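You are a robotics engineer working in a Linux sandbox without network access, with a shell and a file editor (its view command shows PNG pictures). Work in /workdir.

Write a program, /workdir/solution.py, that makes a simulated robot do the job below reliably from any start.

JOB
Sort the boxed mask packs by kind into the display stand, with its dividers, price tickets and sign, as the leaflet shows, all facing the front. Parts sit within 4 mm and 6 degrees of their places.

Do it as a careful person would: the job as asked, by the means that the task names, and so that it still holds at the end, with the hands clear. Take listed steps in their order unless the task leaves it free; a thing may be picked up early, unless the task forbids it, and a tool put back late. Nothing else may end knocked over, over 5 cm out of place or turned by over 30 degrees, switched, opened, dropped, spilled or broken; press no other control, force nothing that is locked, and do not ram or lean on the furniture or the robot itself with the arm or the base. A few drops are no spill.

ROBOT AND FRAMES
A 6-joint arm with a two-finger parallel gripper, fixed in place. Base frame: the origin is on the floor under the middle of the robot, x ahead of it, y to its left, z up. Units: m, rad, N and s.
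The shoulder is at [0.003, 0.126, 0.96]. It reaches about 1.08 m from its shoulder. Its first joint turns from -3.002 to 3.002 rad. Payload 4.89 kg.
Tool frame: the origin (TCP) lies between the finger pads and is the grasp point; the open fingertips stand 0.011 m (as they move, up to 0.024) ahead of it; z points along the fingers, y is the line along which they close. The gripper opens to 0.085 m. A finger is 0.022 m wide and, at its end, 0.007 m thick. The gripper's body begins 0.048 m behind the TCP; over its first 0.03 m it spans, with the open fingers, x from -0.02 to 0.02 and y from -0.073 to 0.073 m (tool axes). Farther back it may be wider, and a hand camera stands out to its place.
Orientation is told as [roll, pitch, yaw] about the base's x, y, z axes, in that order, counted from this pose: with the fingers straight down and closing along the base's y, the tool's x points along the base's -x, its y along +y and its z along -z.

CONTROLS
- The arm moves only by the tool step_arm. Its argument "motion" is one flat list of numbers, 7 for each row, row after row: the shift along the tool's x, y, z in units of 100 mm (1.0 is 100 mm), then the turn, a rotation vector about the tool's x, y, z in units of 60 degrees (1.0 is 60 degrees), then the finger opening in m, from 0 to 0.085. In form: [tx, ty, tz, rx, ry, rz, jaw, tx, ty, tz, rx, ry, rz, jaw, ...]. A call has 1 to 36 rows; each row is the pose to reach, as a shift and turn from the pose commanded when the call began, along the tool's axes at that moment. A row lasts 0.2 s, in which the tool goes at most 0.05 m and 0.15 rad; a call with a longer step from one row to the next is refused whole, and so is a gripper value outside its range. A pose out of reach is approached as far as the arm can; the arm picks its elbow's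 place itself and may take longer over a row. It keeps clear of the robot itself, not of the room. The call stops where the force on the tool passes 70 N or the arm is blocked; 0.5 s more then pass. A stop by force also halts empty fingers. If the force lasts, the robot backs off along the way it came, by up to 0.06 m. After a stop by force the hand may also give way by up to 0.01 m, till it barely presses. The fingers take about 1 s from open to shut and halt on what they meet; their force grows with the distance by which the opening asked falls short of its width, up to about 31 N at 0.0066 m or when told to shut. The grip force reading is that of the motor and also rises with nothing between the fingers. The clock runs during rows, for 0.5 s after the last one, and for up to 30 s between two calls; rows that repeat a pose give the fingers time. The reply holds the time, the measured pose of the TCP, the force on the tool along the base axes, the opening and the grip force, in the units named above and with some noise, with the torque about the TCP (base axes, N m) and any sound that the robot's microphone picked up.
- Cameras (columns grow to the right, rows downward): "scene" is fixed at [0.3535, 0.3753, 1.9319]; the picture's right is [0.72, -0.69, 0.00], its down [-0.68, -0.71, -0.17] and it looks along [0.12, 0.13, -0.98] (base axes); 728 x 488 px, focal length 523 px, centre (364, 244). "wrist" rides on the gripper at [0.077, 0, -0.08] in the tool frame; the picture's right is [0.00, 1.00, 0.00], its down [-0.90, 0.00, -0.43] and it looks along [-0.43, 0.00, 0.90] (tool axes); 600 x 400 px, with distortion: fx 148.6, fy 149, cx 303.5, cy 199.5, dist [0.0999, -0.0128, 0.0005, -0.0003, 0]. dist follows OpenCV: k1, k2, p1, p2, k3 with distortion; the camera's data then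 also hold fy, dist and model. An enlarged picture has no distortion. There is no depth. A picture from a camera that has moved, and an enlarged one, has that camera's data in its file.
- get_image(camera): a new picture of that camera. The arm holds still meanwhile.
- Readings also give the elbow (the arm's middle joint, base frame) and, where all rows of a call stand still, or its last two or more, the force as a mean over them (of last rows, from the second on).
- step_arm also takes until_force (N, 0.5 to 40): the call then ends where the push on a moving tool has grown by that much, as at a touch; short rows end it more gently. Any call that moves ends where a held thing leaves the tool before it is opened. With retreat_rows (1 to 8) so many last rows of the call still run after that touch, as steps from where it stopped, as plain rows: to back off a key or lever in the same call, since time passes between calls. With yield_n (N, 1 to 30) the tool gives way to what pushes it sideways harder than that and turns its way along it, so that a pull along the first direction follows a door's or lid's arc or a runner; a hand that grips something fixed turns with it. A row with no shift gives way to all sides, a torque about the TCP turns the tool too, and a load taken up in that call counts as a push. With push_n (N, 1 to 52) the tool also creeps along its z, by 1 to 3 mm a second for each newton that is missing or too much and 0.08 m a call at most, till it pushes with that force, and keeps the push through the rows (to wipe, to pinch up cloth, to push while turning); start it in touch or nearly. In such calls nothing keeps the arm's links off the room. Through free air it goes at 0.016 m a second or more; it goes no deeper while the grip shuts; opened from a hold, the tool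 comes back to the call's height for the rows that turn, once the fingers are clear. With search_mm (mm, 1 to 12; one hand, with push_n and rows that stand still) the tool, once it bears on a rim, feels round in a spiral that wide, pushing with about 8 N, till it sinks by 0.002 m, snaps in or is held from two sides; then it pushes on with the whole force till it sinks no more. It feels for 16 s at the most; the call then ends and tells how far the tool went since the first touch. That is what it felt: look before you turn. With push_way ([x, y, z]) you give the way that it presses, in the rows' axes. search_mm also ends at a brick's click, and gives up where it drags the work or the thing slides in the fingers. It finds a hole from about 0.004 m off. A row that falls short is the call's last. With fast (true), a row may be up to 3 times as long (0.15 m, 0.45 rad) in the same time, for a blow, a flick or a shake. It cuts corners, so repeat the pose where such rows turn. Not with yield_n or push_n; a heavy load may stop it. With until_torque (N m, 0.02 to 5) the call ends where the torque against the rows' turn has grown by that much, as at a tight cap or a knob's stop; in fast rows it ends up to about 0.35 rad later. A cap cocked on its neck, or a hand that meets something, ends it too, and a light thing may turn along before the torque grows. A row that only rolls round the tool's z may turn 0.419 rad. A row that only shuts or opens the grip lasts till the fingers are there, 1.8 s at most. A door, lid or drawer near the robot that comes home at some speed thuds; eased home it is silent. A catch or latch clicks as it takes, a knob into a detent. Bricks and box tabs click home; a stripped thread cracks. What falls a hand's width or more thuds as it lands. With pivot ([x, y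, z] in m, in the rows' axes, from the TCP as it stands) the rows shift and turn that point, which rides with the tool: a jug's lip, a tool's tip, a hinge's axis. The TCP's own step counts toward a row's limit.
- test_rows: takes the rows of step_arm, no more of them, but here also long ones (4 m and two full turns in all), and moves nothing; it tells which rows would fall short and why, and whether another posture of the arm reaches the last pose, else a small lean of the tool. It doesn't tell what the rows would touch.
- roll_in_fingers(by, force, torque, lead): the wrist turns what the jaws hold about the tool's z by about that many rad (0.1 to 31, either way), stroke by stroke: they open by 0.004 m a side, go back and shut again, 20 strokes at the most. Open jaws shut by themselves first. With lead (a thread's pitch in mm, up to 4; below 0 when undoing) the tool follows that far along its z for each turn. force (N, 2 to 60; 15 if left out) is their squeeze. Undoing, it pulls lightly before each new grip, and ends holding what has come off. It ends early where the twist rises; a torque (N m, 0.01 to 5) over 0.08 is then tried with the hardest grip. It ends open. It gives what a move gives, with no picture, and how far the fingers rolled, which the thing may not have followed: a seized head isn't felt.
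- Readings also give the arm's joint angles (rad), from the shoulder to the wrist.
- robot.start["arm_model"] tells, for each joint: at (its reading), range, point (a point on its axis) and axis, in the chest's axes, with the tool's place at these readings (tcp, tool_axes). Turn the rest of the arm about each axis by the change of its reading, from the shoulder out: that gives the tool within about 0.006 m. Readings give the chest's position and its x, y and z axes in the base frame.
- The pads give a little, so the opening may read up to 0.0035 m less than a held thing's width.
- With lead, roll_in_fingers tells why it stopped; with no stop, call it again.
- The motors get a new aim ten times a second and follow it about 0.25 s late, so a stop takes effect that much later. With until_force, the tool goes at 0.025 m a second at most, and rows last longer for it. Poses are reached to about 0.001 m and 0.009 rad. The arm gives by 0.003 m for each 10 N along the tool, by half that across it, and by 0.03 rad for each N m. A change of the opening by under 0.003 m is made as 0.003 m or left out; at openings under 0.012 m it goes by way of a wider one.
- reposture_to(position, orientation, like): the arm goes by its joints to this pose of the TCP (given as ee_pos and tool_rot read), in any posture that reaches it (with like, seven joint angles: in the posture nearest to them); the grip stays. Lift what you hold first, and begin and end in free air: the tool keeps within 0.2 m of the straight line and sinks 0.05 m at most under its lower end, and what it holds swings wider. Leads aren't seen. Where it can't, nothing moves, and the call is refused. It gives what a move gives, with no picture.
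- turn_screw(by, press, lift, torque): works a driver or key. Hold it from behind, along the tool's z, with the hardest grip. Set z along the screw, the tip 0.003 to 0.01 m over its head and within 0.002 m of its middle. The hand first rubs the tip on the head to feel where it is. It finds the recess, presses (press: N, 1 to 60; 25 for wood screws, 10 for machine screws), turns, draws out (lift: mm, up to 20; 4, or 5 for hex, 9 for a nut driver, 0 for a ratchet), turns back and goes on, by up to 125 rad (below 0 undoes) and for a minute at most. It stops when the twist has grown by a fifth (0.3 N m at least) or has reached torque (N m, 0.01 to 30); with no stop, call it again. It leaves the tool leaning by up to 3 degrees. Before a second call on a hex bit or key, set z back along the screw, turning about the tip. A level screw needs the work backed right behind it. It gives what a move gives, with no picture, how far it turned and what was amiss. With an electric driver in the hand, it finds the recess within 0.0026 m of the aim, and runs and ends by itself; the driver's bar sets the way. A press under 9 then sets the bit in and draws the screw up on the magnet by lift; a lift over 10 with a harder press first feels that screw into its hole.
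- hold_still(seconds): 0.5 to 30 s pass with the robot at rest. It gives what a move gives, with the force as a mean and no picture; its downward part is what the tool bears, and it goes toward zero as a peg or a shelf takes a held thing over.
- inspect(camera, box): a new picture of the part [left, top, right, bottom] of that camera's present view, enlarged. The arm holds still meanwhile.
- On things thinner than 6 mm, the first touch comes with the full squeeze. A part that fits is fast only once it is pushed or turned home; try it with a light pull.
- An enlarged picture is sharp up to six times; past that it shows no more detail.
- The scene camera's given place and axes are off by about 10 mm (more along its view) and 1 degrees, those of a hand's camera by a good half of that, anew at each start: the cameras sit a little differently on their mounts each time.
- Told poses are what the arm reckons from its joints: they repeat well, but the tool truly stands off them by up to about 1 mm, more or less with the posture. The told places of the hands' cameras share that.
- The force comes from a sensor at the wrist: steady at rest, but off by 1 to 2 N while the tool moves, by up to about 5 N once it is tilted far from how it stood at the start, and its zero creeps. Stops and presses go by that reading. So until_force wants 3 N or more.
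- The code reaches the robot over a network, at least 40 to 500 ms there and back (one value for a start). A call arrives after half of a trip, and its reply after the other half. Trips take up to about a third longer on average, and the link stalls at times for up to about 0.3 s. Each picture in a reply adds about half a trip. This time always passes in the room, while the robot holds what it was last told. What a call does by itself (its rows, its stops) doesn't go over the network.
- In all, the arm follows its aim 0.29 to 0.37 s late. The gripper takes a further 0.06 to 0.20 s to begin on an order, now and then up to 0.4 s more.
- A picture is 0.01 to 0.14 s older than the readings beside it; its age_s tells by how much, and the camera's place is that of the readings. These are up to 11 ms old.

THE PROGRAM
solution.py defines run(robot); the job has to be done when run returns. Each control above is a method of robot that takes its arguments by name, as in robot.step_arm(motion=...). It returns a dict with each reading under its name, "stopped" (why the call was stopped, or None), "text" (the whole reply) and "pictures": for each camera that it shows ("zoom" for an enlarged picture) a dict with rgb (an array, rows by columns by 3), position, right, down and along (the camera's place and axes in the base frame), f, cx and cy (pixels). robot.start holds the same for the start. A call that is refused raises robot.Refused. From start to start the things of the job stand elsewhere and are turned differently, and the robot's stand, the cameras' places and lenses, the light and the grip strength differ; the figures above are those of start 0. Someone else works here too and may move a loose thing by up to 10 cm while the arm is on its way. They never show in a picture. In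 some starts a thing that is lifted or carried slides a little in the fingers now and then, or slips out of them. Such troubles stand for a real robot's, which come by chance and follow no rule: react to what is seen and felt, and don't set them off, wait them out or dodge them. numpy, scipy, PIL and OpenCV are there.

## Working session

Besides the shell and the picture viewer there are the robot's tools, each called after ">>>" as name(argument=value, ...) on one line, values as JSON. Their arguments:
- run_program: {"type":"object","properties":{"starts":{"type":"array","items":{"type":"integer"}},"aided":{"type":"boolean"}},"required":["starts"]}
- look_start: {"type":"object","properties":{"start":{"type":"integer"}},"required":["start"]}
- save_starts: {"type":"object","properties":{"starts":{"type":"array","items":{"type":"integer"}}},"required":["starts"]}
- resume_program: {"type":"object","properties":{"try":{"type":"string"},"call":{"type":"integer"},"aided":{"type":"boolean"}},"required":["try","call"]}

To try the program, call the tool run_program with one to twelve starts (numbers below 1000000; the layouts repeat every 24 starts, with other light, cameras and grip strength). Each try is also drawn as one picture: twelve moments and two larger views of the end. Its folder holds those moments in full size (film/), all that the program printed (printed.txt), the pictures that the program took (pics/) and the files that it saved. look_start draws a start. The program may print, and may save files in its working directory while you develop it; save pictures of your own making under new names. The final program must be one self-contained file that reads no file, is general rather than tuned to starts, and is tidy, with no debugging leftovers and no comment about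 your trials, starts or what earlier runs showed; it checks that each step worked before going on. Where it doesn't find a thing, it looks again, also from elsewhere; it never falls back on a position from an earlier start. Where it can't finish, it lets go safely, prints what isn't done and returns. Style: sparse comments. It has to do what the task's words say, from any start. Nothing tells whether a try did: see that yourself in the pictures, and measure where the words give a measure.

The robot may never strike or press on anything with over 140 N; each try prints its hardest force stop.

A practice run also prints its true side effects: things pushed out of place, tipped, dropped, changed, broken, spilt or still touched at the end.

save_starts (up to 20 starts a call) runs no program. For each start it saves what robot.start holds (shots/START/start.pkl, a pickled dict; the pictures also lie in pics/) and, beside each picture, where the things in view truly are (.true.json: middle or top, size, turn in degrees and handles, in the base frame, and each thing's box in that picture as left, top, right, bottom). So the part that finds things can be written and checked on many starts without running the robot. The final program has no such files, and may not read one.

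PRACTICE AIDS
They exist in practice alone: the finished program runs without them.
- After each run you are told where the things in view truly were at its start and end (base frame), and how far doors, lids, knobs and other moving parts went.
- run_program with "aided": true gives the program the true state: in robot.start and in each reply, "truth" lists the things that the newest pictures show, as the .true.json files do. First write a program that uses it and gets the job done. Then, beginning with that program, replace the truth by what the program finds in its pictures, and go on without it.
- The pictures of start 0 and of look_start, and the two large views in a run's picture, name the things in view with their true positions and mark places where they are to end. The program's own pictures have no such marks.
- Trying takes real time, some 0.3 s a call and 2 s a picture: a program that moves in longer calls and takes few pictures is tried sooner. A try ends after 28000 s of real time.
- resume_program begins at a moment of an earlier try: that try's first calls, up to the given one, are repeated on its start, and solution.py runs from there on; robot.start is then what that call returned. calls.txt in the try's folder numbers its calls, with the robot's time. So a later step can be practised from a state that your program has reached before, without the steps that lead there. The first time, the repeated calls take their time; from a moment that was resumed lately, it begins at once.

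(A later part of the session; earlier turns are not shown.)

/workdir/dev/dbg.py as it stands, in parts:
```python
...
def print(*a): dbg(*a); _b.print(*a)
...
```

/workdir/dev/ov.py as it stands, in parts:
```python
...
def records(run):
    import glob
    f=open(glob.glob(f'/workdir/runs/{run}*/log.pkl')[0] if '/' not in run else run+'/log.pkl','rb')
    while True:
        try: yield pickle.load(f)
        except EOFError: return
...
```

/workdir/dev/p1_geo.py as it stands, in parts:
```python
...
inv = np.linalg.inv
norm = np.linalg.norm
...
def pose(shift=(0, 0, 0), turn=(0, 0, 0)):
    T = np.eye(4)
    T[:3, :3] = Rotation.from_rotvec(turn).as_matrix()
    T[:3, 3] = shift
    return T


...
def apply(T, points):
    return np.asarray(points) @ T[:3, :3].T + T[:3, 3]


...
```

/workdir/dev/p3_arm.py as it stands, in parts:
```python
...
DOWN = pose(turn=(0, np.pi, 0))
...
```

```bash
cd /workdir && cat dev/p4_job.py dev/dbg.py
```

```text
# The job

APPROACH, RELEASE = 12, 8
TRIES = 4
# Stopped less than this above its seat, a part is inside its socket and sinks home when let go.
DROP = {"divider": 0.033, "pack": 0.03, "ticket": 0.007, "sign": 0.02}


def padded(points, margin):
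    return np.concatenate([points + margin * np.array(d) for d in ((1, 1, 0), (1, -1, 0), (-1, 1, 0), (-1, -1, 0))])


def held_width(part):
    """In mm. A ticket is held by its ends, since the packs stand too close behind its slot."""
    return round(2 * part.shape.corners[:, 0 if part.shape is TICKET else 1].max() / MM)


def grasps(part):
    """Tool poses in the part's frame, the most upright first. Off its middle, the camera sees its foot."""
    to_pad = DOWN @ pose((0, 0, 0.019 - fingertip(held_width(part) * MM)))
    tilts = sorted(np.arange(-7, 8) * 0.15, key=abs)
    if part.shape is TICKET:
        options = [spot(0, 0, 43) @ pose(turn=(tilt, 0, 0)) @ spot(yaw=90 * DEG) for tilt in (0, 0.15, 0.3)]
    elif part.shape is DIVIDER:
        options = [spot(-17, 0, 75) @ pose(turn=(0, tilt, 0)) for tilt in tilts]
    else:
        z, aside = (123, 0) if part.shape is PACK else (73, 45)
        options = [spot(42 * np.sin(tilt) - aside * np.cos(heading), 0, z) @ pose(turn=(0, tilt, 0)) @ spot(yaw=heading)
                   for tilt in tilts for heading in ((0, np.pi) if tilt <= 0 else (np.pi, 0))]
    return [option @ to_pad for option in options]


class Job:
    def __init__(self, robot):
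        self.stand, self.rack = Thing("stand", STAND, "stand"), Thing("rack", RACK, "rack")
        self.robot, self.arm, self.mount = robot, Arm(robot, self.stand), np.eye(4)
        self.trays = [Thing("tray", TRAY, "wood") for _ in range(2)]
        self.holders = [self.stand, self.rack, *self.trays]
        self.dividers = [Thing("divider", DIVIDER, "divider", self.rack, spot(x, 0, 7)) for x in (-120, 0, 120)]
        self.tickets = [Thing("ticket", TICKET, "any", self.rack, spot(x, -38, 7)) for x in (-135, -45, 45, 135)]
        self.sign = Thing("sign", SIGN, "sign", self.rack, spot(0, 38, 9))
        self.packs = [Thing("pack", PACK, "any", tray, spot(0, 43 * slot, 4))
                      for tray in self.trays for slot in np.arange(-2.5, 3)]
        self.parts = [*self.dividers, *self.packs, *self.tickets, self.sign]
        self.things = [self.arm.hand, *self.holders, *self.parts]

    def group(self, holder):
        return [holder] + [part for part in self.parts if part.parent is holder]

    def outline(self):
        """Corners of the fingers and of what they hold, in the tool's frame."""
        hand = self.arm.hand
        return apply(inv(hand.T), np.concatenate([thing.corners for thing in self.group(hand)]))

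    def fly(self, goal):
        if not self.arm.move(self.arm.flight(goal, self.outline())):
            raise Trouble("the arm was stopped on its way")

    def rise(self, top=CLEAR):
        if not self.arm.move(self.arm.shaft(self.arm.hand.T, self.outline(), top)[1:]):
            raise Trouble("the arm was stopped on its way up")

    def look(self, points):
        return View(self.arm.picture(points), self.things, self.mount)

    def look_at(self, holder, margin):
        return self.look(padded(np.concatenate([thing.corners for thing in self.group(holder)]), margin))

    def find_from_above(self, side):
        camera = camera_pose(self.robot.start["pictures"]["scene"])
        aim = camera[:3, 3] + camera[:3, 2] * (TABLE - camera[2, 3]) / camera[2, 2]
        bearing = np.arctan2(aim[1], aim[0]) + side * 60 * DEG
        self.fly(spot(420 * np.cos(bearing), 420 * np.sin(bearing), 1080, bearing) @ DOWN)
        view = View(self.robot.get_image(camera="scene")["pictures"]["scene"], self.holders + self.parts)
        places = list(wood_spots(view, aim))
        middle = np.mean(places, 0)
        misfits = []
        for holder, place, radius in zip(self.holders, [middle, middle, *places], (0.25, 0.3, 0.11, 0.11)):
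            holder.T = pose(place, (0, 0, np.arctan2(middle[1], middle[0]) - 90 * DEG))
            misfits.append(sweep_colours(view, self.group(holder), radius, 42 * DEG))
        dbg("scene", np.round(misfits, 2))
        return max(misfits) < 0.34

    def view_from(self, holder, x, y, z, heading):
        """Puts the camera at a place in the holder's frame, with the fingers down."""
        T = holder.T @ spot(x, y, z, heading * DEG) @ DOWN @ pose(-CAMERA[:3, 3])
        self.fly(self.arm.shaft(self.arm.leaned(T, (T @ CAMERA)[:3, 3]), self.outline())[-1])

    def survey(self):
        """Looks closely at every holder, and finds from that how the hand's camera sits."""
        left, right = sorted(self.trays, key=lambda tray: (inv(self.stand.T) @ tray.T)[0, 3])
        stations = [(right, 0, -200, 400, 90), (self.stand, 130, -40, 400, 180), (self.stand, 0, -140, 380, 90),
                    (self.rack, 0, -170, 340, 90), (self.stand, -130, -40, 400, 0), (left, 0, -200, 400, 90)]
        sightings, views = [], {}
        for holder, *station in stations:
            self.view_from(holder, *station)
            group = self.group(holder)
            if holder not in views:
                sweep_colours(self.look_at(holder, 0.05), group, 0.13, 18 * DEG)
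                self.view_from(holder, *station)
            views[holder] = view = self.look_at(holder, 0.01)
            sweep_colours(view, group, 0.024, 6 * DEG)
            align(view, group, (8, 8, 6 if sightings else 22, 0, 0, 2), (10, 10, 10, 1.5, 1.5, 3))
            align(view, group, (3, 3, 3, 0, 0, 0.5), (10, 10, 10, 1.5, 1.5, 3))
            sightings.append(sighting(view, group))
            holder.T = level(holder.T)
            self.mount, error = calibrate(sightings)
        dbg("mount", np.round(twist(self.mount) * 1000, 1), "error", np.round(error, 2))
        for view in views.values():
            view.things = self.holders + self.parts
        for parts in (self.packs, self.tickets):
            name_kinds(parts, [base_colour(views[part.parent], part) for part in parts])
        contrasts = [title_contrast(views[pack.parent], pack) for pack in self.packs]
        dbg([(pack.paint, round(float(c), 1)) for pack, c in zip(self.packs, contrasts)])
        for pack, contrast in zip(self.packs, contrasts):
            if contrast < 1.7:
                pack.local = pack.local @ spot(yaw=np.pi)
        dbg([ticket.paint for ticket in self.tickets])

    def track(self, holder, view):
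        """Whether the holder still stands about where it stood; corrects its pose."""
        before = holder.T = level(holder.T)
        if align(view, self.group(holder), (4, 4, 0, 0, 0, 1), (4, 4, 1, 0.2, 0.2, 1)) > 0.55:
            return True
        holder.T = before
        return False

    def find_again(self, holder):
        """Looks for a holder that someone has moved."""
        print(f"looking again for the {holder.name}")
        for station in ((0, -160, 420, 90), (0, -160, 400, 90), (130, -40, 420, 180), (-130, -40, 420, 0)):
            self.view_from(holder, *station)
            holder.T = level(holder.T)
            sweep_colours(self.look_at(holder, 0.09), self.group(holder), 0.13, 36 * DEG)
            view = self.look_at(holder, 0.01)
            align(view, self.group(holder), (8, 8, 0, 0, 0, 2), (10, 10, 1, 0.2, 0.2, 3))
            if self.track(holder, view):
                return
        raise Trouble(f"the {holder.name} can't be found")

    def obstacles(self, *but):
        return np.concatenate([apply(t.T, t.shape.points) for t in self.holders + self.parts if t not in but])

    def has_room(self, part, T, grasp, opening):
        """Whether the hand can bring the part to this pose, or fetch it from there, and leave."""
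        arm, others = self.arm, self.obstacles(part)
        others = others[norm(others[:, :2] - T[:2, 3], axis=1) < 0.45]
        if arm.clearance(T @ grasp, opening, others) < 2 * MM:
            return False
        fingers = finger_shape(opening).corners
        for above in arm.shaft(T @ grasp, np.r_[fingers, apply(inv(grasp), part.shape.corners)]):
            carried = above @ inv(grasp)
            if arm.clearance(above, opening, others) < 2 * MM:
                return False
            if carried[:3, 2] @ T[:3, 2] < 0.9999 and part.shape.gap(apply(inv(carried), others)) < 1.2 * MM:
                return False
        everything = np.r_[others, apply(T, part.shape.points)]
        return all(arm.clearance(above, opening, everything) > 1.5 * MM for above in arm.shaft(T @ grasp, fingers))

    def choose_grasp(self, part, start, goal):
        width = held_width(part)
        for grasp in grasps(part):
            if self.has_room(part, goal, grasp, width + RELEASE) and self.has_room(part, start, grasp, width + APPROACH):
                return grasp
        return None

    def holds(self, part):
        return abs(self.arm.width / MM - held_width(part)) < 1.6

    def pick(self, part, grasp):
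        arm, holder = self.arm, part.parent
        width = held_width(part)
        fingers = finger_shape(width + APPROACH).corners
        top = max(thing.corners[:, 2].max() for thing in self.group(holder)) + 0.015
        arm.jaw = (width + APPROACH) * MM
        self.fly(arm.shaft(part.T @ grasp, fingers, top)[-1])
        view = self.look_at(holder, 0)
        if not self.track(holder, view):
            self.find_again(holder)
            raise Trouble(f"the {holder.name} had been moved")
        if part.shape in (PACK, TICKET):
            align(view, [part], (3, 1.5, 0, 3, 0, 0), (2, 1, 0.3, 2, 0.3, 1))
        target = level(part.T, part.T[2, 3]) @ grasp
        if not arm.move(arm.shaft(target, fingers, top)[::-1], until_force=8):
            raise Trouble(f"the fingers met something on the way to a {part.name}")
        # Packs and tickets get a light squeeze: the full one cracks a pack.
        arm.set_jaw(max(width - 4.5, 0) * MM)
        dbg("grip", arm.width, arm.force)
        if not self.holds(part):
            arm.set_jaw((width + APPROACH) * MM)
            raise Trouble(f"the fingers missed a {part.name}")
        off = twist(inv(arm.hand.T) @ part.T @ grasp) * (1, 0, 1, 0, 1, 0)
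        part.parent, part.local = arm.hand, pose(off[:3], off[3:]) @ inv(grasp)
        self.rise()

    def check_hold(self, part):
        """Finds how the part has slid in the fingers."""
        for shift in ((0, 0, 0), (0, -0.11, 0)):
            self.fly(pose(self.stand.T[:3, :3] @ shift) @ self.arm.shaft(self.arm.hand.T, self.outline())[-1])
            corners = part.corners[apply(inv(self.arm.hand.T), part.corners)[:, 0] > (-1 if part.shape is TICKET else 0)]
            self.look(padded(corners, 0.02))
        cheat(part)

    def mouth(self, part, goal):
        """How far above its seat a part first comes near something."""
        points = apply(inv(goal), self.obstacles(part))
        low = part.shape.corners[part.shape.corners[:, 2] < MM]
        return points[(np.abs(points[:, :2]) < low[:, :2].max(0) + 0.007).all(1), 2].max()

    def put(self, part, holder, seat):
        arm = self.arm
        for _ in range(TRIES):
            self.fly(arm.shaft(holder.T @ seat @ inv(part.local), self.outline())[-1])
            if not self.track(holder, self.look(padded((holder.T @ seat)[None, :3, 3], 0.12))):
                self.find_again(holder)
                continue
            goal = holder.T @ seat
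            shaft = arm.shaft(goal @ inv(part.local), self.outline(), goal[2, 3] + self.mouth(part, goal) + 0.03)
            if not arm.move(arm.shaft(shaft[-1], self.outline())[::-1]):
                raise Trouble("the arm was stopped on its way down")
            arm.move(shaft[::-1], stride=0.004, until_force=8 if part.shape is PACK else 14)
            if not self.holds(part):
                raise Trouble(f"a {part.name} slipped out")
            dbg("seated", np.round(twist(inv(goal) @ part.T) / np.repeat((MM, DEG), 3), 1), arm.force, ftr(terr(part)))
            if part.T[2, 3] - goal[2, 3] < DROP[part.name]:
                break
            self.rise()
            self.check_hold(part)
        else:
            raise Trouble(f"a {part.name} won't go in")
        arm.set_jaw((held_width(part) + RELEASE) * MM)
        part.parent, part.local = holder, seat
        self.fly(pose(holder.T[:3, :3] @ ((0.06, 0, 0) if part.shape is DIVIDER else (0, -0.06, 0)))
                 @ arm.shaft(arm.hand.T, self.outline())[-1])
        view = self.look(padded(part.corners, 0.05))
        self.track(holder, view)
        align(view, [part], (4, 3, 4, 3, 0, 0), (3, 3, 3, 3, 2, 2))
        part.local = seat

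    def transfer(self, part, holder, seat):
        for _ in range(TRIES):
            home = part.parent, part.local
            try:
                grasp = self.choose_grasp(part, level(part.T, part.T[2, 3]), holder.T @ seat)
                if grasp is None:
                    raise Trouble(f"no way to hold a {part.name}")
                dbg("===", part.name, part.paint, np.round(seat[:3, 3] * 1000), "grasp", np.round(grasp[:3, 2], 2), round(grasp[0, 0], 1))
                self.pick(part, grasp)
                return self.put(part, holder, seat)
            except Trouble as trouble:
                print(trouble)
                if part.parent is self.arm.hand:
                    if self.holds(part):
                        raise
                    part.parent, part.local = home
                    self.rise()
                    self.view_from(part.parent, part.local[0, 3] / MM, part.local[1, 3] / MM - 130, 330, 90)
                    view = self.look(padded(part.corners, 0.1))
                    self.track(part.parent, view)
                    if align(view, [part], (6, 2, 6, 4, 5, 0), (3, 2, 3, 3, 3, 1)) < 0.6:
                        raise Trouble(f"a {part.name} is lost")
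                self.rise()
        raise Trouble(f"a {part.name} could not be placed")

    def steps(self):
        """The leaflet's steps: which parts may go to which seat in the stand."""
        for x in (-LANE, 0, LANE):
            yield self.dividers, spot(x, 3, 8, 90 * DEG)
        for lane, kind in enumerate(KINDS):
            for y, floor in POCKETS:
                yield [pack for pack in self.packs if pack.paint == kind], spot((lane - 1.5) * LANE, y, floor)
        for lane, kind in enumerate(KINDS):
            yield [ticket for ticket in self.tickets if ticket.paint == kind], spot((lane - 1.5) * LANE, -81, 10)
        yield [self.sign], spot(0, 82, 164)

    def fill(self):
        for parts, seat in self.steps():
            parts = [part for part in parts if part.parent is not self.stand]
            parts.sort(key=lambda part: (part.local[0, 0] > 0, -norm(part.T[:2, 3])))
            for part in parts:
                if self.choose_grasp(part, level(part.T, part.T[2, 3]), self.stand.T @ seat) is not None:
                    break
            try:
                self.transfer(part, self.stand, seat)
            except Trouble as trouble:
                print("GAVE UP:", trouble)
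                if part.parent is self.arm.hand:
                    raise
                part.parent, part.local = self.stand, pose((0, 0, -0.5))


def run(robot):
    job = Job(robot)
    job.find_from_above(-1) or job.find_from_above(1)
    job.survey()
    job.fill()


# ---- debug hooks (not in the final program)
import pickle as _pk, time as _time, traceback as _tb
_SH = dict(STAND=STAND, RACK=RACK, TRAY=TRAY, PACK=PACK, DIVIDER=DIVIDER, TICKET=TICKET, SIGN=SIGN, PALM=PALM)
_D = dict(n=0, job=None, f=None, t=open('dbg.txt', 'w'))
import builtins as _b
def dbg(*a): _b.print(*a, file=_D['t'], flush=True)
def print(*a): dbg(*a); _b.print(*a)
def _snap():
    j = _D['job']; nm = {id(v): k for k, v in _SH.items()}
    return [(t.name, nm.get(id(t.shape), round(j.arm.width / MM)), t.paint, j.things.index(t.parent) if t.parent else None, t.local.copy()) for t in j.things]
def _log(*rec):
    if _D['f'] is None: _D['f'] = open('log.pkl', 'wb')
    _pk.dump(rec, _D['f']); _D['f'].flush()
_vi = View.__init__
def _vinit(self, picture, things, mount=np.eye(4)):
    _vi(self, picture, things, mount); _D['n'] += 1; self.n = _D['n']
    _log('view', self.n, {k: v for k, v in picture.items() if k != 'rgb'}, cv2.imencode('.png', picture['rgb'])[1].tobytes(), mount, _snap())
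View.__init__ = _vinit
_ji = Job.__init__
def _jinit(self, robot):
    _ji(self, robot); _D['job'] = self
Job.__init__ = _jinit
_TN = dict(stand='display stand', rack='rack', tray='tray', divider='divider', ticket='ticket', sign='mask sign', pack='pack')
def terr(t, truth=None):
    truth = truth or _D.get('truth') or []
    c = (t.shape.corners.min(0) + t.shape.corners.max(0)) / 2; T = t.T; w = apply(T, c)
    cand = [x for x in truth if _TN[t.name] in x['name']]
    if not cand: return None
    x = min(cand, key=lambda x: norm(w - x['centre']))
    e = (x['centre'] - w) @ T[:3, :3] / MM
    if norm(e) > 30 and t.parent is not None and t.parent.name != 'hand': return None
    yaw = (x['yaw'] + (90 if t.name == 'divider' else 0) - yaw_of(T) / DEG + 180) % 360 - 180
    return np.r_[e, yaw, x['tilt'], np.arccos(min(T[2, 2], 1)) / DEG]
def ftr(e): return '' if e is None else ' TRUE-EST ' + ' '.join(f'{x:.1f}' for x in e[:4]) + f' tilt {e[4]:.0f}/{e[5]:.1f}'
def cheat(part):
    e = terr(part); dbg('   cheat', ftr(e))
    if e is None: return
    hand = part.parent.T; c = apply(inv(hand), apply(part.T, (part.shape.corners.min(0) + part.shape.corners.max(0)) / 2))
    d = inv(hand)[:3, :3] @ part.T[:3, :3] @ e[:3] * MM
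    th = (e[4] if e[4] - e[5] > 1.5 else 0) * DEG * np.sign(d[0])
    part.local = pose(c + d * (1, 0, 1), (0, th, 0)) @ pose(-c) @ part.local
    dbg('   after', ftr(terr(part)))
def _wrap(fn):
    def w(view, group, *a, **k):
        before, T0 = _snap(), group[0].T
        r = fn(view, group, *a, **k)
        idx = [_D['job'].things.index(t) for t in group]
        d = twist(inv(T0) @ group[0].T) / np.repeat((MM, DEG), 3)
        dbg(f'   [v{view.n} {fn.__name__} {group[0].name}{idx[0]} f={view.f:.0f}] {r:.2f} d=' + ' '.join(f'{x:.1f}' for x in d) + ftr(terr(group[0])))
        _log(fn.__name__, view.n, idx, a, k, r, before, _snap())
        return r
    return w
align = _wrap(align); sweep_colours = _wrap(sweep_colours)
class _Spy:
    def __init__(s, r): s._r = r; s.start = r.start; s.Refused = r.Refused; s.n = 0
    def __getattr__(s, name):
        def call(**k):
            o = getattr(s._r, name)(**k); s.n += 1; s.t = o.get('time_s', getattr(s, 't', 0))
            _D['truth'] = o.get('truth')
            extra = [l for l in o['text'].split('\n') if l.split(':')[0] not in ('time_s', 'ee_pos', 'tool_rot', 'contact_force', 'torque', 'gripper_width', 'gripper_force', 'joint angles', 'elbow', 'chest position', 'chest axes', "joints allow a turn about the tool's z of", 'mean force', 'stops so far')]
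            if name == 'step_arm' and (extra or o['stopped']): dbg(f'   <call {s.n} t={o["time_s"]} F={o["contact_force"]}', ' | '.join(extra)[:150])
            _log('call', s.n, name, k, {a: b for a, b in o.items() if a != 'pictures'})
            return o
        return call
_run = run
def run(robot):
    t0 = _time.time(); spy = _Spy(robot)
    try: _run(spy)
    except Exception: print(_tb.format_exc()[-300:])
    print(f'real {_time.time() - t0:.0f}s cpu {_time.process_time():.0f}s calls {spy.n} views {_D["n"]} robot time {spy.t}')

_an = Arm.note
def _note(self, reply):
    _an(self, reply); j = _D['job']
    for p in j.group(self.hand)[1:] if j else []:
        e = terr(p)
        if e is not None and (norm(e[:3]) > 3 or abs(e[4] - e[5]) > 1.5): dbg(f'   HELD t={reply["time_s"]} w={self.width} z={p.T[2,3]-TABLE:.3f}', ftr(e))
Arm.note = _note
```

```bash
cd /workdir && ls runs && ls runs/015_start4 && cat runs/015_start4/printed.txt | tail -20 && tail -30 runs/015_start4/dbg.txt | cut -c1-250; cat dev/odd.py; cat dev/ov.py; cat dev/t_plan.py
```

```text
002_start1
004_start1
005_start1
006_start1
007_start1
008_start0
009_start0
010_start0
011_start0
012_start1
013_start1
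014_start1
014_start2
014_start3
014_start4
015_start2
015_start3
015_start4
015_start5
015_start6
015_start7
015_start8
015_start9
calls.txt
dbg.txt
film
film.png
log.pkl
pics
printed.txt
solution.py
the arm was stopped on its way
the arm was stopped on its way
the arm was stopped on its way
the arm was stopped on its way
GAVE UP: a sign could not be placed
real 802s cpu 36s calls 281 views 72 robot time 686.6
   [v64 align stand1 f=299] 0.89 d=-0.1 0.6 0.5 0.1 -0.1 -0.0 TRUE-EST 1.9 -0.2 -0.5 0.3 tilt 0/0.2
seated [ 0.9  0.1 -0.1  0.1 -0.1  0.2] [1.3 0.9 0.9]  TRUE-EST 0.8 -0.5 -0.3 0.1 tilt 0/0.3
   [v65 align stand1 f=718] 0.75 d=0.3 -0.1 0.8 0.2 -0.1 -0.0 TRUE-EST 1.5 0.1 -0.8 0.3 tilt 0/0.2
   [v65 align ticket23 f=718] 1.00 d=-0.3 -0.5 1.8 0.8 0.1 -0.2 TRUE-EST 1.6 0.5 -2.3 0.4 tilt 0/1.0
=== ticket pink [153. -81.  10.] grasp [ 0.    0.15 -0.99] -0.0
   [v66 align rack2 f=283] 0.89 d=-0.2 -0.9 0.1 0.7 0.0 0.1
   [v66 align ticket21 f=283] 1.00 d=-0.1 0.2 0.0 -0.3 -0.0 -0.1 TRUE-EST 2.2 -0.8 0.4 0.0 tilt 0/0.4
grip 0.056 [1.4 0.5 0. ]
   [v67 align stand1 f=296] 0.85 d=0.0 0.8 0.6 0.1 0.1 0.0 TRUE-EST 1.2 -0.8 -0.6 0.3 tilt 0/0.1
seated [-0.1 -0.   0.5  0.3  0.1  0.3] [ 1.4 -0.2  0.4]  TRUE-EST 1.0 -0.1 0.3 -0.0 tilt 0/0.4
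   [v68 align stand1 f=718] 0.74 d=0.7 -0.8 1.5 0.1 0.1 0.0 TRUE-EST 0.5 -0.1 -1.5 0.2 tilt 0/0.1
   [v68 align ticket21 f=718] 1.00 d=-0.7 -0.1 1.5 0.9 -0.1 -0.0 TRUE-EST 0.9 0.9 -2.5 0.3 tilt 0/1.0
=== sign sign [  0.  82. 164.] grasp [ 0.  0. -1.] -1.0
   [v69 align rack2 f=221] 0.93 d=0.1 0.4 1.0 0.0 -0.0 -0.0
grip 0.004 [0.  0.8 1.3]
   [v70 align stand1 f=264] 0.73 d=-1.2 0.7 0.1 0.0 -0.1 0.1 TRUE-EST 2.0 -0.9 -0.1 0.2 tilt 0/0.1
seated [ 0.3 -0.3  1.2 -0.3 -0.   0.1] [ 0.9 -0.1  3.1]  TRUE-EST 1.4 -0.2 0.3 0.1 tilt 0/0.3
the arm was stopped on its way
=== sign sign [  0.  82. 164.] grasp [ 0.  0. -1.] -1.0
the arm was stopped on its way
=== sign sign [  0.  82. 164.] grasp [ 0.  0. -1.] -1.0
   [v71 align stand1 f=202] 0.89 d=-0.5 -0.2 -1.0 0.1 0.1 0.0 TRUE-EST 2.1 -0.5 1.0 0.1 tilt 0/0.2
grip 0.004 [0.9 0.1 0.8]
   [v72 align stand1 f=264] 0.73 d=0.5 -0.2 -0.6 -0.0 -0.1 -0.0 TRUE-EST 2.0 -0.6 0.6 0.2 tilt 0/0.1
seated [ 0.1 -0.2  0.4  0.   0.1 -0.3] [ 0.7 -0.8  0.3]  TRUE-EST 0.9 -0.6 1.8 0.5 tilt 0/0.0
the arm was stopped on its way
=== sign sign [  0.  82. 164.] grasp [ 0.  0. -1.] -1.0
the arm was stopped on its way
GAVE UP: a sign could not be placed
real 802s cpu 36s calls 281 views 72 robot time 686.6
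# odd.py RUN [starts]: unusual lines of each dbg.txt
import sys,glob,re
for f in sorted(glob.glob(f'/workdir/runs/{sys.argv[1]}_start*/dbg.txt'),key=lambda f:int(re.search(r'start(\d+)',f)[1])):
    s=re.search(r'start(\d+)',f)[1]
    if sys.argv[2:] and s not in sys.argv[2:]: continue
    print('#',s); head=None; last=None
    for l in open(f):
        l=l.rstrip()
        if l.startswith('==='): head=l; continue
        m=re.search(r'align \w+ f=\d+\] (\d\.\d+)',l)
        if 'sweep_colours' in l or l.startswith(('grip','mount','scene','[','real','    ','  File')) or (m and float(m[1])>0.6): continue
        if l.startswith('seated'):
            v=[float(x) for x in re.findall(r'-?[\d.]+(?:e[+-]\d+)?',l)]
            if abs(v[2])<2.5 and max(map(abs,v[6:9]))<6: continue
        l=l.replace('the force on the tool changed by as much as was asked','FORCE').replace('TRUE-EST','T-E').split('; the commanded')[0]
        if l.startswith('   HELD'):
            v=[float(x) for x in l.split('T-E')[1].split()[:3]]
            if last and max(abs(a-b) for a,b in zip(v,last))<2.5: continue
            last=v
        if head: print(head[:60]); head=None; last=last if l.startswith('   HELD') else None
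        print(l[:150])
# ov.py RUNDIR out cols scale view... : overlays of the state after the last fit of each view (vNb = before fits)
import sys,pickle,os
exec(''.join(open(f'/workdir/dev/{p}.py').read() for p in ('p1_geo','p2_see','p3_arm')))
SH=dict(STAND=STAND,RACK=RACK,TRAY=TRAY,PACK=PACK,DIVIDER=DIVIDER,TICKET=TICKET,SIGN=SIGN,PALM=PALM)
def records(run):
    import glob
    f=open(glob.glob(f'/workdir/runs/{run}*/log.pkl')[0] if '/' not in run else run+'/log.pkl','rb')
    while True:
        try: yield pickle.load(f)
        except EOFError: return
def restore(snap):
    th=[Thing(n,SH[s] if s in SH else finger_shape(s),p,None,l) for n,s,p,_,l in snap]
    for t,r in zip(th,snap): t.parent=None if r[3] is None else th[r[3]]
    return th
def mkview(rec,snap=None):
    pic=dict(rec[2]); pic['rgb']=cv2.imdecode(np.frombuffer(rec[3],np.uint8),1)
    th=restore(snap or rec[5]); return View(pic,th,rec[4]),th
def overlay(view,things,sc=1,g=0.7):
    im=cv2.resize((255*(view.rgb[:,:,::-1]/255.)**g).astype(np.uint8),None,fx=sc,fy=sc,interpolation=cv2.INTER_CUBIC if sc>=1 else cv2.INTER_AREA)
    for t in things:
        P,N=edge_probes(view,[t],np.eye(4))
        if len(P):
            for u in view.project(P): cv2.circle(im,tuple((((u+.5)*sc-.5)*16).astype(int)),8,(0,0,255) if t.paint is None else (0,255,0) if t.parent is None else (255,255,0),-1,cv2.LINE_AA,4)
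    return im
def sheet(out,ims,cols):
    H=max(i.shape[0] for i in ims); W=max(i.shape[1] for i in ims)
    ims=[np.pad(i,((0,H-i.shape[0]),(0,W-i.shape[1]),(0,0))) for i in ims]
    while len(ims)%cols: ims.append(ims[0]*0)
    cv2.imwrite(out,np.vstack([np.hstack(ims[i:i+cols]) for i in range(0,len(ims),cols)]))
if __name__=='__main__':
    run,out,cols,sc=sys.argv[1],sys.argv[2],int(sys.argv[3]),float(sys.argv[4]); V={}; A={}
    for r in records(run):
        if r[0]=='view': V[r[1]]=r
        elif r[0]!='call': A[r[1]]=r[-1]
    ims=[]
    for a in sys.argv[5:]:
        n=int(a.rstrip('br')); v,th=mkview(V[n],None if a.endswith('b') else A.get(n))
        im=overlay(v,[] if a.endswith('r') else th,sc); cv2.putText(im,a,(3,16),0,0.6,(0,0,255),2); ims.append(im)
    sheet(out,ims,cols)
import pickle,time,sys
exec(''.join(open(f'/workdir/dev/{p}.py').read() for p in ('p1_geo','p2_see','p3_arm','p4_job')))
def dbg(*a): pass
L=pickle.load(open('dev/layouts.pkl','rb'))
def mk(s):
    class R: start=pickle.load(open(f'shots/{s}/start.pkl','rb'))
    j=Job(R)
    for h,(c,y) in zip(j.holders,L[s]): h.T=pose((c[0],c[1],TABLE),(0,0,y*DEG))
    for p,k in zip(j.packs+j.tickets,'kids cloth pale cloth kids cloth pink pale kids pink pale pink kids pink cloth pale'.split()): p.paint=k
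    for i in (3,7): j.packs[i].local=j.packs[i].local@spot(yaw=np.pi)
    return j
if __name__=='__main__':
  for s in map(int,sys.argv[1:]) if sys.argv[1:] else range(24):
    j=mk(s); o=f'{s}: '; t0=time.time()
    for parts,seat in j.steps():
        parts=[p for p in parts if p.parent is not j.stand]; parts.sort(key=lambda part: (part.local[0, 0] > 0, -norm(part.T[:2, 3])))
        for n,p in enumerate(parts):
            g=j.choose_grasp(p,p.T,j.stand.T@seat)
            if g is not None: break
        if g is None: p=parts[0]
        o+=p.name[0]+(str(j.packs.index(p)) if p in j.packs else '')+('!!' if g is None else '%s%d'%('L' if g[0,0]<0 else 'R',round(-np.arcsin(g[0,2] if p.name!='ticket' else g[1,2])/0.15)))+' '
        p.parent,p.local=j.stand,seat
    print(o,f'{time.time()-t0:.0f}s')
```

```bash
cd /workdir && cat > dev/calls.py <<'E'
# calls.py RUN from to : shows calls
import sys
exec(open('/workdir/dev/ov.py').read().split("if __name__")[0])
a,b=int(sys.argv[2]),int(sys.argv[3])
for r in records(sys.argv[1]):
    if r[0]=='call' and a<=r[1]<=b:
        k=dict(r[3]); m=k.pop('motion',None); o=r[4]
        print(r[1],r[2],k,'rows',len(m)//7 if m else '',np.round(m[-7:],3) if m else '', 't',o.get('time_s'),o.get('ee_pos'),o.get('tool_rot'),'w',o.get('gripper_width'),o.get('gripper_force'),'F',o.get('contact_force'),o.get('torque'),'STOP',o.get('stopped'))
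        if len(sys.argv)>4: print(o['text'])
E
python dev/calls.py 015_start4 266 275; python dev/calls.py 015_start4 270 270 t
```

```text
266 step_arm {} rows 3 [ 0.001  0.544 -0.329  0.026 -0.004  0.007  0.016] t 662.1 [0.4509, 0.7255, 1.0167] [-0.032, -0.005, -0.916] w 0.016 0.0 F [0.4, -0.1, 0.2] [0.03, 0.05, 0.0] STOP None
267 step_arm {} rows 1 [ 0.    -0.    -0.    -0.    -0.    -0.     0.016] t 663.2 [0.4509, 0.7255, 1.0167] [-0.032, -0.005, -0.916] w 0.016 0.0 F [0.5, -0.5, 0.1] [0.07, 0.04, 0.0] STOP None
268 step_arm {} rows 2 [ 0.002  0.043 -0.125 -0.031  0.003 -0.005  0.016] t 664.4 [0.4541, 0.7283, 1.0286] [-0.004, -0.002, -0.916] w 0.016 0.0 F [0.9, 0.9, -0.6] [-0.13, 0.12, 0.01] STOP None
269 inspect {'camera': 'wrist', 'box': [5, 6, 485, 326]} rows   t None None None w None None F None None STOP None
270 step_arm {'until_force': 8} rows 4 [-0.007 -0.001  0.467 -0.004 -0.001 -0.006  0.016] t 668.1 [0.4538, 0.7282, 0.9814] [0.003, 0.004, -0.908] w 0.016 0.0 F [1.2, 0.5, 0.9] [-0.07, 0.17, 0.02] STOP None
271 step_arm {} rows 2 [0. 0. 0. 0. 0. 0. 0.] t 670.0 [0.4539, 0.7281, 0.9815] [0.007, -0.005, -0.908] w 0.004 27.0 F [0.9, 0.1, 0.8] [-0.03, 0.17, 0.01] STOP None
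272 step_arm {} rows 3 [-0.002  0.003 -0.468  0.    -0.     0.     0.   ] t 671.4 [0.454, 0.7282, 1.0288] [0.007, -0.004, -0.908] w 0.004 26.7 F [0.6, 0.7, -0.5] [-0.07, 0.1, 0.0] STOP None
273 step_arm {} rows 2 [-0.    -0.003  0.005  0.004 -0.001  0.002  0.   ] t 672.7 [0.4538, 0.7281, 1.0274] [0.0, -0.007, -0.908] w 0.004 27.1 F [0.6, 0.4, 0.2] [-0.03, 0.11, 0.01] STOP None
274 inspect {'camera': 'wrist', 'box': [131, 62, 485, 298]} rows   t None None None w None None F None None STOP None
275 step_arm {} rows 2 [ 0.005  0.008 -0.102 -0.    -0.003  0.003  0.   ] t 674.4 [0.4539, 0.7282, 1.0381] [0.0, -0.007, -0.908] w 0.004 27.5 F [0.8, -0.6, -1.0] [0.1, 0.13, 0.0] STOP None
270 step_arm {'until_force': 8} rows 4 [-0.007 -0.001  0.467 -0.004 -0.001 -0.006  0.016] t 668.1 [0.4538, 0.7282, 0.9814] [0.003, 0.004, -0.908] w 0.016 0.0 F [1.2, 0.5, 0.9] [-0.07, 0.17, 0.02] STOP None
time_s: 668.1
ee_pos: [0.4538, 0.7282, 0.9814]
tool_rot: [0.003, 0.004, -0.908]
contact_force: [1.2, 0.5, 0.9]
torque: [-0.07, 0.17, 0.02]
gripper_width: 0.016
gripper_force: 0.0
joint angles: [0.911, 0.866, 0.0, 0.735, 1.606, 1.569, 1.819]
elbow: [0.2529, 0.2598, 1.2349]
joints allow a turn about the tool's z of: [1.222, -4.887]
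chest position: [-0.0001, -0.0001, 0.9601]
chest axes: [[1.0, 0.0, 0.0], [0.0, 1.0, 0.0], [0.0, 0.0, 1.0]]
```

View /workdir/runs/015_start4/film.png

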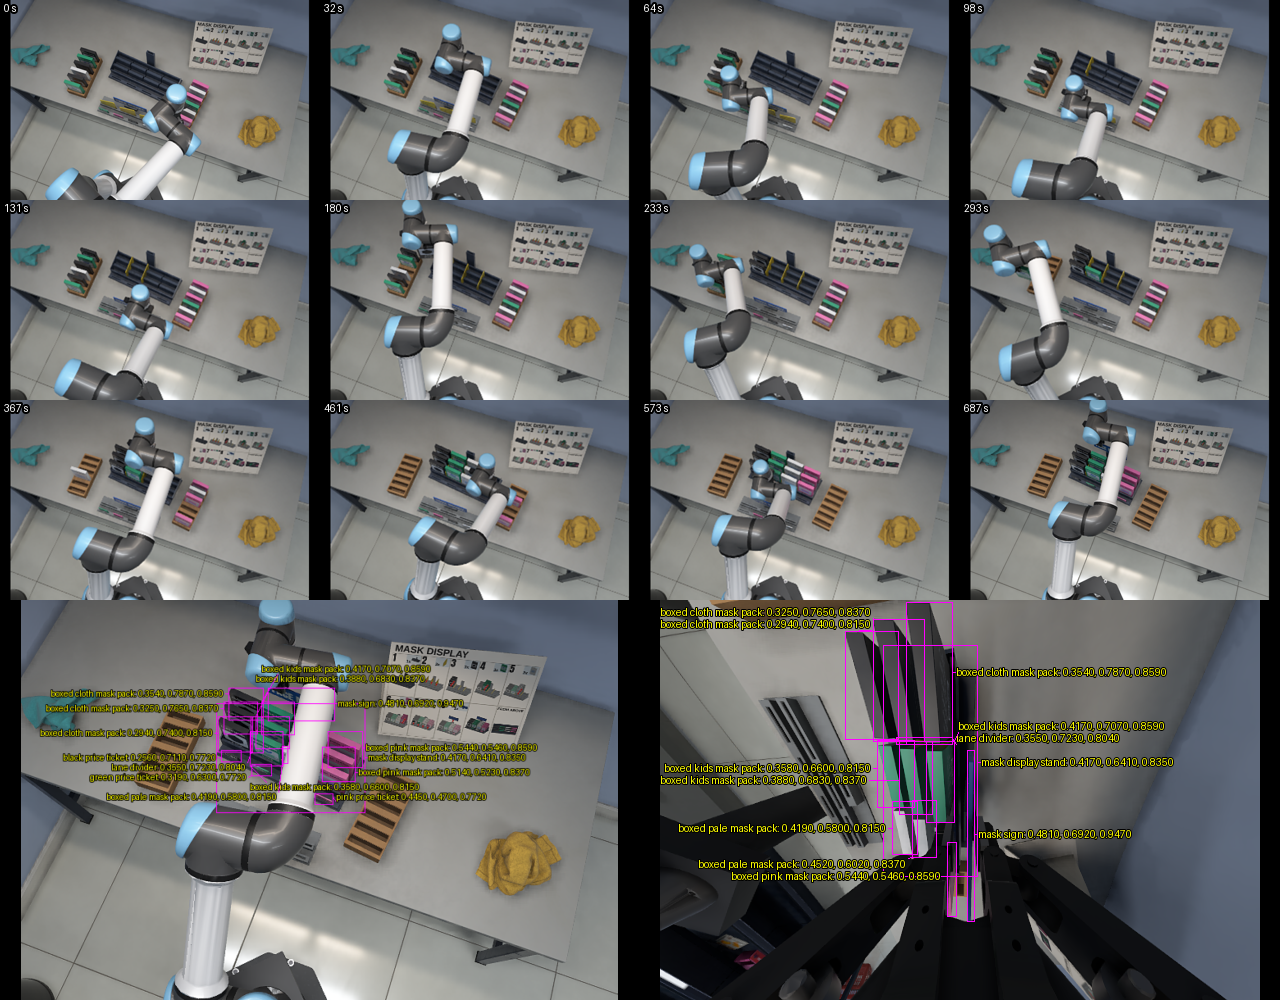

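```bash
cd /workdir && cat > dev/slips.py <<'E'
import sys,glob,re
exec(open('/workdir/dev/ov.py').read().split("if __name__")[0])
for run in sys.argv[1:]:
  for d in sorted(glob.glob(f'/workdir/runs/{run}*')):
    prev=None
    for r in records(d):
        if r[0]!='call' or r[2]!='step_arm': continue
        o=r[4]
        if (o['stopped'] and 'force on the tool changed' not in o['stopped']) or 'heard' in o['text']:
            ex=[l for l in o['text'].split('\n') if 'heard' in l or 'stop' in l.lower()]
            print(d[-11:],r[1],'t',prev['time_s'],o['time_s'],'from',prev['ee_pos'],'to',o['ee_pos'],'w',prev['gripper_width'],o['gripper_width'],'rows',len(r[3]['motion'])//7,' | '.join(ex)[:160])
        prev=o
E
python dev/slips.py 012 014 015; for s in 3 8; do echo; cat runs/015_start$s/printed.txt; done
```

```text
/012_start1 53 t 148.6 150.7 from [0.4028, 0.4028, 0.8481] to [0.4028, 0.402, 0.9316] w 0.0027 0.0 rows 15 stopped in row 6: the held thing left the tool; the commanded pose is now the measured one
/012_start1 83 t 233.6 237.4 from [0.4146, 0.6615, 1.079] to [0.4179, 0.661, 0.9912] w 0.016 0.0156 rows 9 heard: crack
/012_start1 122 t 320.6 324.5 from [0.4859, 0.5902, 1.0789] to [0.4858, 0.5919, 0.9928] w 0.0156 0.0151 rows 9 heard: crack
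/012_start1 131 t 341.3 343.5 from [0.1896, 0.6237, 0.8721] to [0.1895, 0.6237, 0.8723] w 0.0299 0.0145 rows 2 heard: crack
/012_start1 159 t 412.4 414.5 from [0.7737, 0.3056, 0.8727] to [0.7737, 0.3056, 0.8729] w 0.0304 0.0145 rows 2 heard: crack
/012_start1 178 t 458.5 467.6 from [0.5842, 0.5472, 1.0738] to [0.5858, 0.5481, 0.956] w 0.0156 0.0151 rows 36 heard: crack | stopped in row 36: the force on the tool changed by as much as was asked; the commanded pose now lies on the row's line, as far along as the tool
/012_start1 191 t 492.4 500.2 from [0.6045, 0.4228, 1.0292] to [0.6035, 0.4221, 0.9382] w 0.0151 0.0151 rows 36 heard: crack | stopped in row 30: the force on the tool changed by as much as was asked; the commanded pose now lies on the row's line, as far along as the tool
/012_start1 254 t 646.6 651.1 from [0.5013, 0.4581, 0.9949] to [0.5023, 0.459, 0.8521] w 0.0559 0.0559 rows 15 stops so far: 1, the hardest at 70 N | stopped in row 14: the force on the tool passed its limit at 70 N (the readings are from after the stop); the commanded p
/015_start3 233 t 543.4 545.7 from [0.3593, 0.6452, 0.9938] to [0.3588, 0.644, 0.857] w 0.0559 0.0503 rows 9 stopped in row 8: the held thing left the tool; the commanded pose is now the measured one
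/015_start3 244 t 564.9 567.9 from [0.4361, 0.5781, 0.9942] to [0.4345, 0.5781, 0.8334] w 0.0559 0.0503 rows 9 stopped in row 9: the held thing left the tool; the commanded pose is now the measured one
/015_start3 264 t 607.5 610.1 from [0.3219, 0.4825, 0.791] to [0.3219, 0.4828, 0.9942] w 0.0559 0.0503 rows 10 heard: thud | stopped in row 10: the held thing left the tool; the commanded pose is now the measured one
/015_start3 272 t 622.3 624.6 from [0.3761, 0.5361, 0.8283] to [0.3759, 0.5357, 1.0273] w 0.0041 0.0 rows 9 heard: thud | stopped in row 9: the held thing left the tool; the commanded pose is now the measured one
/015_start8 137 t 358.3 359.9 from [0.6828, 0.2634, 0.8723] to [0.6821, 0.2633, 0.976] w 0.0176 0.0137 rows 10 stopped in row 5: the held thing left the tool; the commanded pose is now the measured one
/015_start8 255 t 638.5 641.1 from [0.3735, 0.4568, 0.791] to [0.3726, 0.456, 0.9941] w 0.0561 0.0517 rows 10 heard: thud | stopped in row 10: the held thing left the tool; the commanded pose is now the measured one
/015_start9 123 t 302.6 305.0 from [0.132, 0.7792, 0.8722] to [0.1319, 0.7781, 1.0739] w 0.0175 0.0137 rows 10 stopped in row 9: the held thing left the tool; the commanded pose is now the measured one

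the arm was stopped on its way down
GAVE UP: a ticket is lost
the arm was stopped on its way down
GAVE UP: a ticket is lost
the arm was stopped on its way up
GAVE UP: a ticket is lost
the arm was stopped on its way up
the arm was stopped on its way
the arm was stopped on its way
the arm was stopped on its way
GAVE UP: a sign could not be placed
real 801s cpu 37s calls 302 views 79 robot time 678.1

the arm was stopped on its way up
the arm was stopped on its way up
GAVE UP: a ticket is lost
the arm was stopped on its way
the arm was stopped on its way
the arm was stopped on its way
the arm was stopped on its way
GAVE UP: a sign could not be placed
real 826s cpu 37s calls 286 views 73 robot time 697.3
```

```bash
cd /workdir && cat > dev/held.py <<'E'
# held.py RUN_startN : in-hand true pose of the held thing through every carry (tool frame, relative to the grip)
import sys,glob
exec(open('/workdir/dev/ov.py').read().split("if __name__")[0])
for d in sys.argv[1:]:
    print('#',d); held=None; out=[]
    for r in records(d):
        if r[0]!='call' or r[2]!='step_arm': continue
        o=r[4]; T=pose(o['ee_pos'],Rotation.from_euler('xyz',o['tool_rot']).as_rotvec())@DOWN
        jaw=r[3]['motion'][-1]; g=o['gripper_force']>5
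        tr=[x for x in o.get('truth',[]) if any(k in x['name'] for k in ('pack','ticket','divider','sign'))]
        if g and held is None and tr:
            x=min(tr,key=lambda x:norm(apply(inv(T),np.array(x['centre']))*(1,5,.3))); held=x['name']; c0=apply(inv(T),np.array(x['centre'])); t0=o['time_s']; out=[]; big=False; f0=o['gripper_force']; tl0=x['tilt']; z0=o['ee_pos'][2]; last=0
        if held:
            c=[(apply(inv(T),np.array(x['centre']))-c0,x) for x in tr if x['name']==held]
            if c:
                e,x=min(c,key=lambda a:norm(a[0]))
                if norm(e)<0.03 or 'pack' not in held or not g:
                    if g and norm(e)>0.002: big=True
                    out.append(f"{o['time_s']-t0:.1f}s h{1000*(o['ee_pos'][2]-z0):.0f} ({e[0]*1000:.0f},{e[2]*1000:.0f},{x['tilt']:.0f})")
                else: out.append(f"{o['time_s']-t0:.1f}s ?")
            if not g:
                if big or 'left the tool' in str(o['stopped']): print(t0,held,f0,'N:',' | '.join(out),'OUT' if 'left the tool' in str(o['stopped']) else '')
                held=None
E
python dev/held.py 015_start2 015_start3 015_start4 015_start5 015_start6 015_start7 015_start8 015_start9 014_start1 | cut -c1-330
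```

```text
# 015_start2
159.4 boxed cloth mask pack 13.6 N: 0.0s h0 (0,0,0) | 2.9s h207 (0,0,8) | 9.1s h206 (-2,0,1) | 11.0s h206 (-2,4,1) | 13.2s h118 (-2,4,0) | 20.5s h13 (-2,9,0) | 21.8s h13 (-2,9,0) 
406.9 lane divider 13.7 N: 0.0s h0 (0,0,0) | 2.8s h206 (1,206,0) | 5.1s h207 (-43,207,0) | 7.0s h148 (-44,148,0) | 13.8s h49 (-45,49,0) | 15.3s h49 (-45,49,0) 
432.7 lane divider 13.8 N: 0.0s h0 (0,0,0) | 2.8s h206 (0,206,0) | 4.9s h207 (-43,206,0) | 7.0s h117 (-43,117,0) | 14.6s h10 (-45,10,0) | 15.9s h10 (-45,10,0) 
458.7 lane divider 14.0 N: 0.0s h0 (0,0,0) | 2.7s h206 (-0,206,0) | 4.7s h205 (-44,205,0) | 6.6s h136 (-44,135,0) | 13.9s h33 (-46,34,0) | 15.2s h33 (-46,34,0) 
# 015_start3
160.3 boxed cloth mask pack 10.8 N: 0.0s h0 (0,0,0) | 2.8s h206 (0,3,0) | 8.9s h206 (-1,3,0) | 10.7s h206 (-0,3,0) | 12.8s h117 (-1,3,0) | 17.5s h59 (1,2,2) | 19.6s h206 (0,2,2) | 20.8s h206 (0,2,2) | 22.4s h206 (1,2,2) | 24.2s h208 (1,2,2) | 26.4s h119 (1,3,2) | 31.3s h57 (2,2,4) | 33.6s h209 (3,2,4) | 34.7s h209 (3,2,4) | 36.4
402.5 lane divider 10.9 N: 0.0s h0 (0,0,0) | 2.8s h205 (0,205,0) | 5.3s h206 (-48,206,0) | 7.3s h135 (-48,135,0) | 14.6s h26 (-48,26,0) | 16.1s h26 (-48,26,0) 
480.8 lane divider 11.1 N: 0.0s h0 (0,0,0) | 2.7s h206 (-0,206,0) | 5.4s h206 (-48,206,0) | 7.3s h135 (-46,135,0) | 14.6s h27 (-49,27,0) | 16.0s h27 (-49,27,0) 
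538.3 black price ticket 17.3 N: 0.0s h0 (0,0,0) | 2.7s h203 (0,-0,0) | 5.1s h203 (1,-0,0) | 7.4s h66 (9,62,1) OUT
560.3 green price ticket 16.1 N: 0.0s h0 (0,0,0) | 2.7s h203 (-0,-1,0) | 4.6s h204 (0,-0,1) | 7.6s h43 (7,40,2) OUT
607.5 pink price ticket 17.1 N: 0.0s h0 (0,0,0) | 2.6s h203 (-3,209,90) OUT
622.3 mask sign 23.0 N: 0.0s h0 (0,0,0) | 2.3s h199 (-0,198,4) | 3.2s h199 (-0,198,4) | 7.5s h164 (-9,163,4) | 8.7s h164 (-9,163,4) | 14.1s h45 (0,44,4) 
# 015_start4
136.9 lane divider 25.9 N: 0.0s h0 (0,0,0) | 2.9s h203 (-0,-0,0) | 6.9s h202 (-0,-1,0) | 9.5s h109 (0,-1,0) | 16.9s h1 (1,-0,0) | 18.4s h1 (-0,-0,0) 
170.7 boxed cloth mask pack 11.5 N: 0.0s h0 (0,0,0) | 2.8s h207 (-0,1,0) | 8.9s h206 (1,-0,0) | 10.9s h207 (0,1,1) | 13.4s h116 (0,0,0) | 21.0s h5 (0,1,1) | 22.5s h5 (1,2,0) 
418.6 lane divider 12.5 N: 0.0s h0 (0,0,0) | 2.9s h206 (2,206,0) | 5.3s h207 (-64,208,0) | 7.6s h147 (-63,147,0) | 14.5s h48 (-64,48,0) | 15.9s h48 (-64,48,0) 
446.1 lane divider 11.3 N: 0.0s h0 (0,0,0) | 2.8s h206 (1,206,0) | 5.2s h206 (36,207,0) | 7.7s h117 (38,117,0) | 15.4s h5 (38,5,0) | 16.8s h5 (38,3,0) 
474.1 lane divider 11.7 N: 0.0s h0 (0,0,0) | 2.8s h206 (-0,206,0) | 5.0s h206 (36,208,0) | 7.3s h135 (38,135,0) | 14.8s h27 (37,27,0) | 16.2s h27 (37,27,0) 
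# 015_start5
# 015_start6
# 015_start7
285.2 mask sign 14.1 N: 0.0s h0 (0,0,0) | 2.8s h206 (2,206,0) | 5.9s h208 (-381,209,0) | 7.8s h135 (-380,137,0) | 15.2s h27 (-381,28,0) | 16.5s h27 (-381,28,0) 
380.3 lane divider 14.7 N: 0.0s h0 (0,0,0) | 2.7s h205 (0,205,0) | 5.3s h207 (-53,208,0) | 7.2s h136 (-50,135,0) | 14.6s h27 (-51,27,0) | 15.9s h27 (-51,27,0) 
434.1 lane divider 14.2 N: 0.0s h0 (0,0,0) | 2.7s h206 (-0,206,0) | 4.7s h205 (-49,205,0) | 6.8s h117 (-51,118,0) | 14.3s h4 (51,5,0) | 15.9s h4 (51,5,0) 
460.8 mask sign 14.4 N: 0.0s h0 (0,0,0) | 2.8s h206 (0,206,0) | 4.9s h206 (-177,208,0) | 6.8s h135 (-174,135,0) | 14.2s h26 (-176,26,0) | 15.5s h26 (-176,26,0) 
# 015_start8
294.5 mask sign 13.6 N: 0.0s h0 (0,0,0) | 2.9s h206 (-1,206,0) | 5.9s h205 (-367,205,0) | 8.2s h136 (-366,135,0) | 15.7s h32 (-369,31,0) | 17.2s h32 (-369,31,0) 
358.3 boxed pink mask pack 13.2 N: 0.0s h0 (0,0,0) | 1.6s h104 (-0,103,0) OUT
412.9 lane divider 13.8 N: 0.0s h0 (0,0,0) | 2.8s h206 (1,206,0) | 5.4s h206 (-62,207,0) | 7.7s h135 (-60,135,0) | 15.2s h27 (-59,26,0) | 16.6s h27 (-59,27,0) 
470.0 lane divider 13.5 N: 0.0s h0 (0,0,0) | 2.9s h206 (1,205,0) | 5.1s h206 (42,206,0) | 7.6s h117 (40,118,0) | 15.0s h16 (40,16,0) | 16.7s h16 (40,16,0) 
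498.0 lane divider 13.2 N: 0.0s h0 (0,0,0) | 2.9s h206 (-1,206,0) | 4.9s h206 (43,204,0) | 7.2s h135 (42,136,0) | 14.6s h26 (42,27,0) | 16.1s h26 (42,27,0) 
638.5 pink price ticket 19.0 N: 0.0s h0 (0,0,0) | 2.6s h203 (-6,209,90) OUT
# 015_start9
97.2 lane divider 27.9 N: 0.0s h0 (0,0,0) | 2.8s h203 (-0,2,4) | 7.1s h203 (1,2,4) | 9.4s h109 (-0,2,3) | 16.7s h4 (-0,1,2) | 18.5s h4 (1,3,0) 
161.8 boxed cloth mask pack 12.2 N: 0.0s h0 (0,0,0) | 2.9s h207 (1,6,7) | 9.3s h207 (-0,7,1) | 10.8s h206 (1,6,0) | 13.0s h117 (0,6,0) | 20.5s h10 (0,6,0) | 21.8s h10 (0,7,0) 
201.4 boxed cloth mask pack 12.2 N: 0.0s h0 (0,0,0) | 2.7s h206 (-1,0,7) | 4.7s h206 (4,5,3) | 6.6s h136 (4,5,3) | 9.9s h105 (6,4,6) | 11.8s h207 (6,4,6) | 13.0s h207 (6,4,6) | 14.8s h206 (6,4,6) | 16.7s h211 (6,4,0) | 18.6s h140 (7,4,0) | 26.0s h31 (6,4,0) | 27.3s h31 (7,5,0) 
302.6 boxed kids mask pack 12.2 N: 0.0s h0 (0,0,0) | 2.4s h202 (1,202,0) OUT
348.1 mask sign 13.0 N: 0.0s h0 (0,0,0) | 2.7s h206 (1,206,0) | 5.6s h206 (-365,205,0) | 7.6s h149 (-364,149,0) | 14.4s h49 (-367,47,0) | 15.9s h49 (-367,47,0) 
443.1 lane divider 12.2 N: 0.0s h0 (0,0,0) | 2.7s h206 (-1,207,0) | 5.3s h206 (-41,205,0) | 7.3s h149 (-43,149,0) | 14.1s h54 (-42,54,0) | 15.6s h54 (-42,54,0) 
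469.0 lane divider 12.4 N: 0.0s h0 (0,0,0) | 2.8s h206 (-0,206,0) | 4.7s h206 (-42,206,0) | 6.9s h117 (-41,118,0) | 14.4s h5 (-43,5,0) | 16.0s h5 (-42,4,0) 
494.6 lane divider 12.1 N: 0.0s h0 (0,0,0) | 2.8s h206 (1,207,0) | 4.5s h206 (-40,205,0) | 6.5s h136 (-44,137,0) | 13.8s h26 (-41,26,0) | 15.2s h26 (-41,26,0) 
# 014_start1
```

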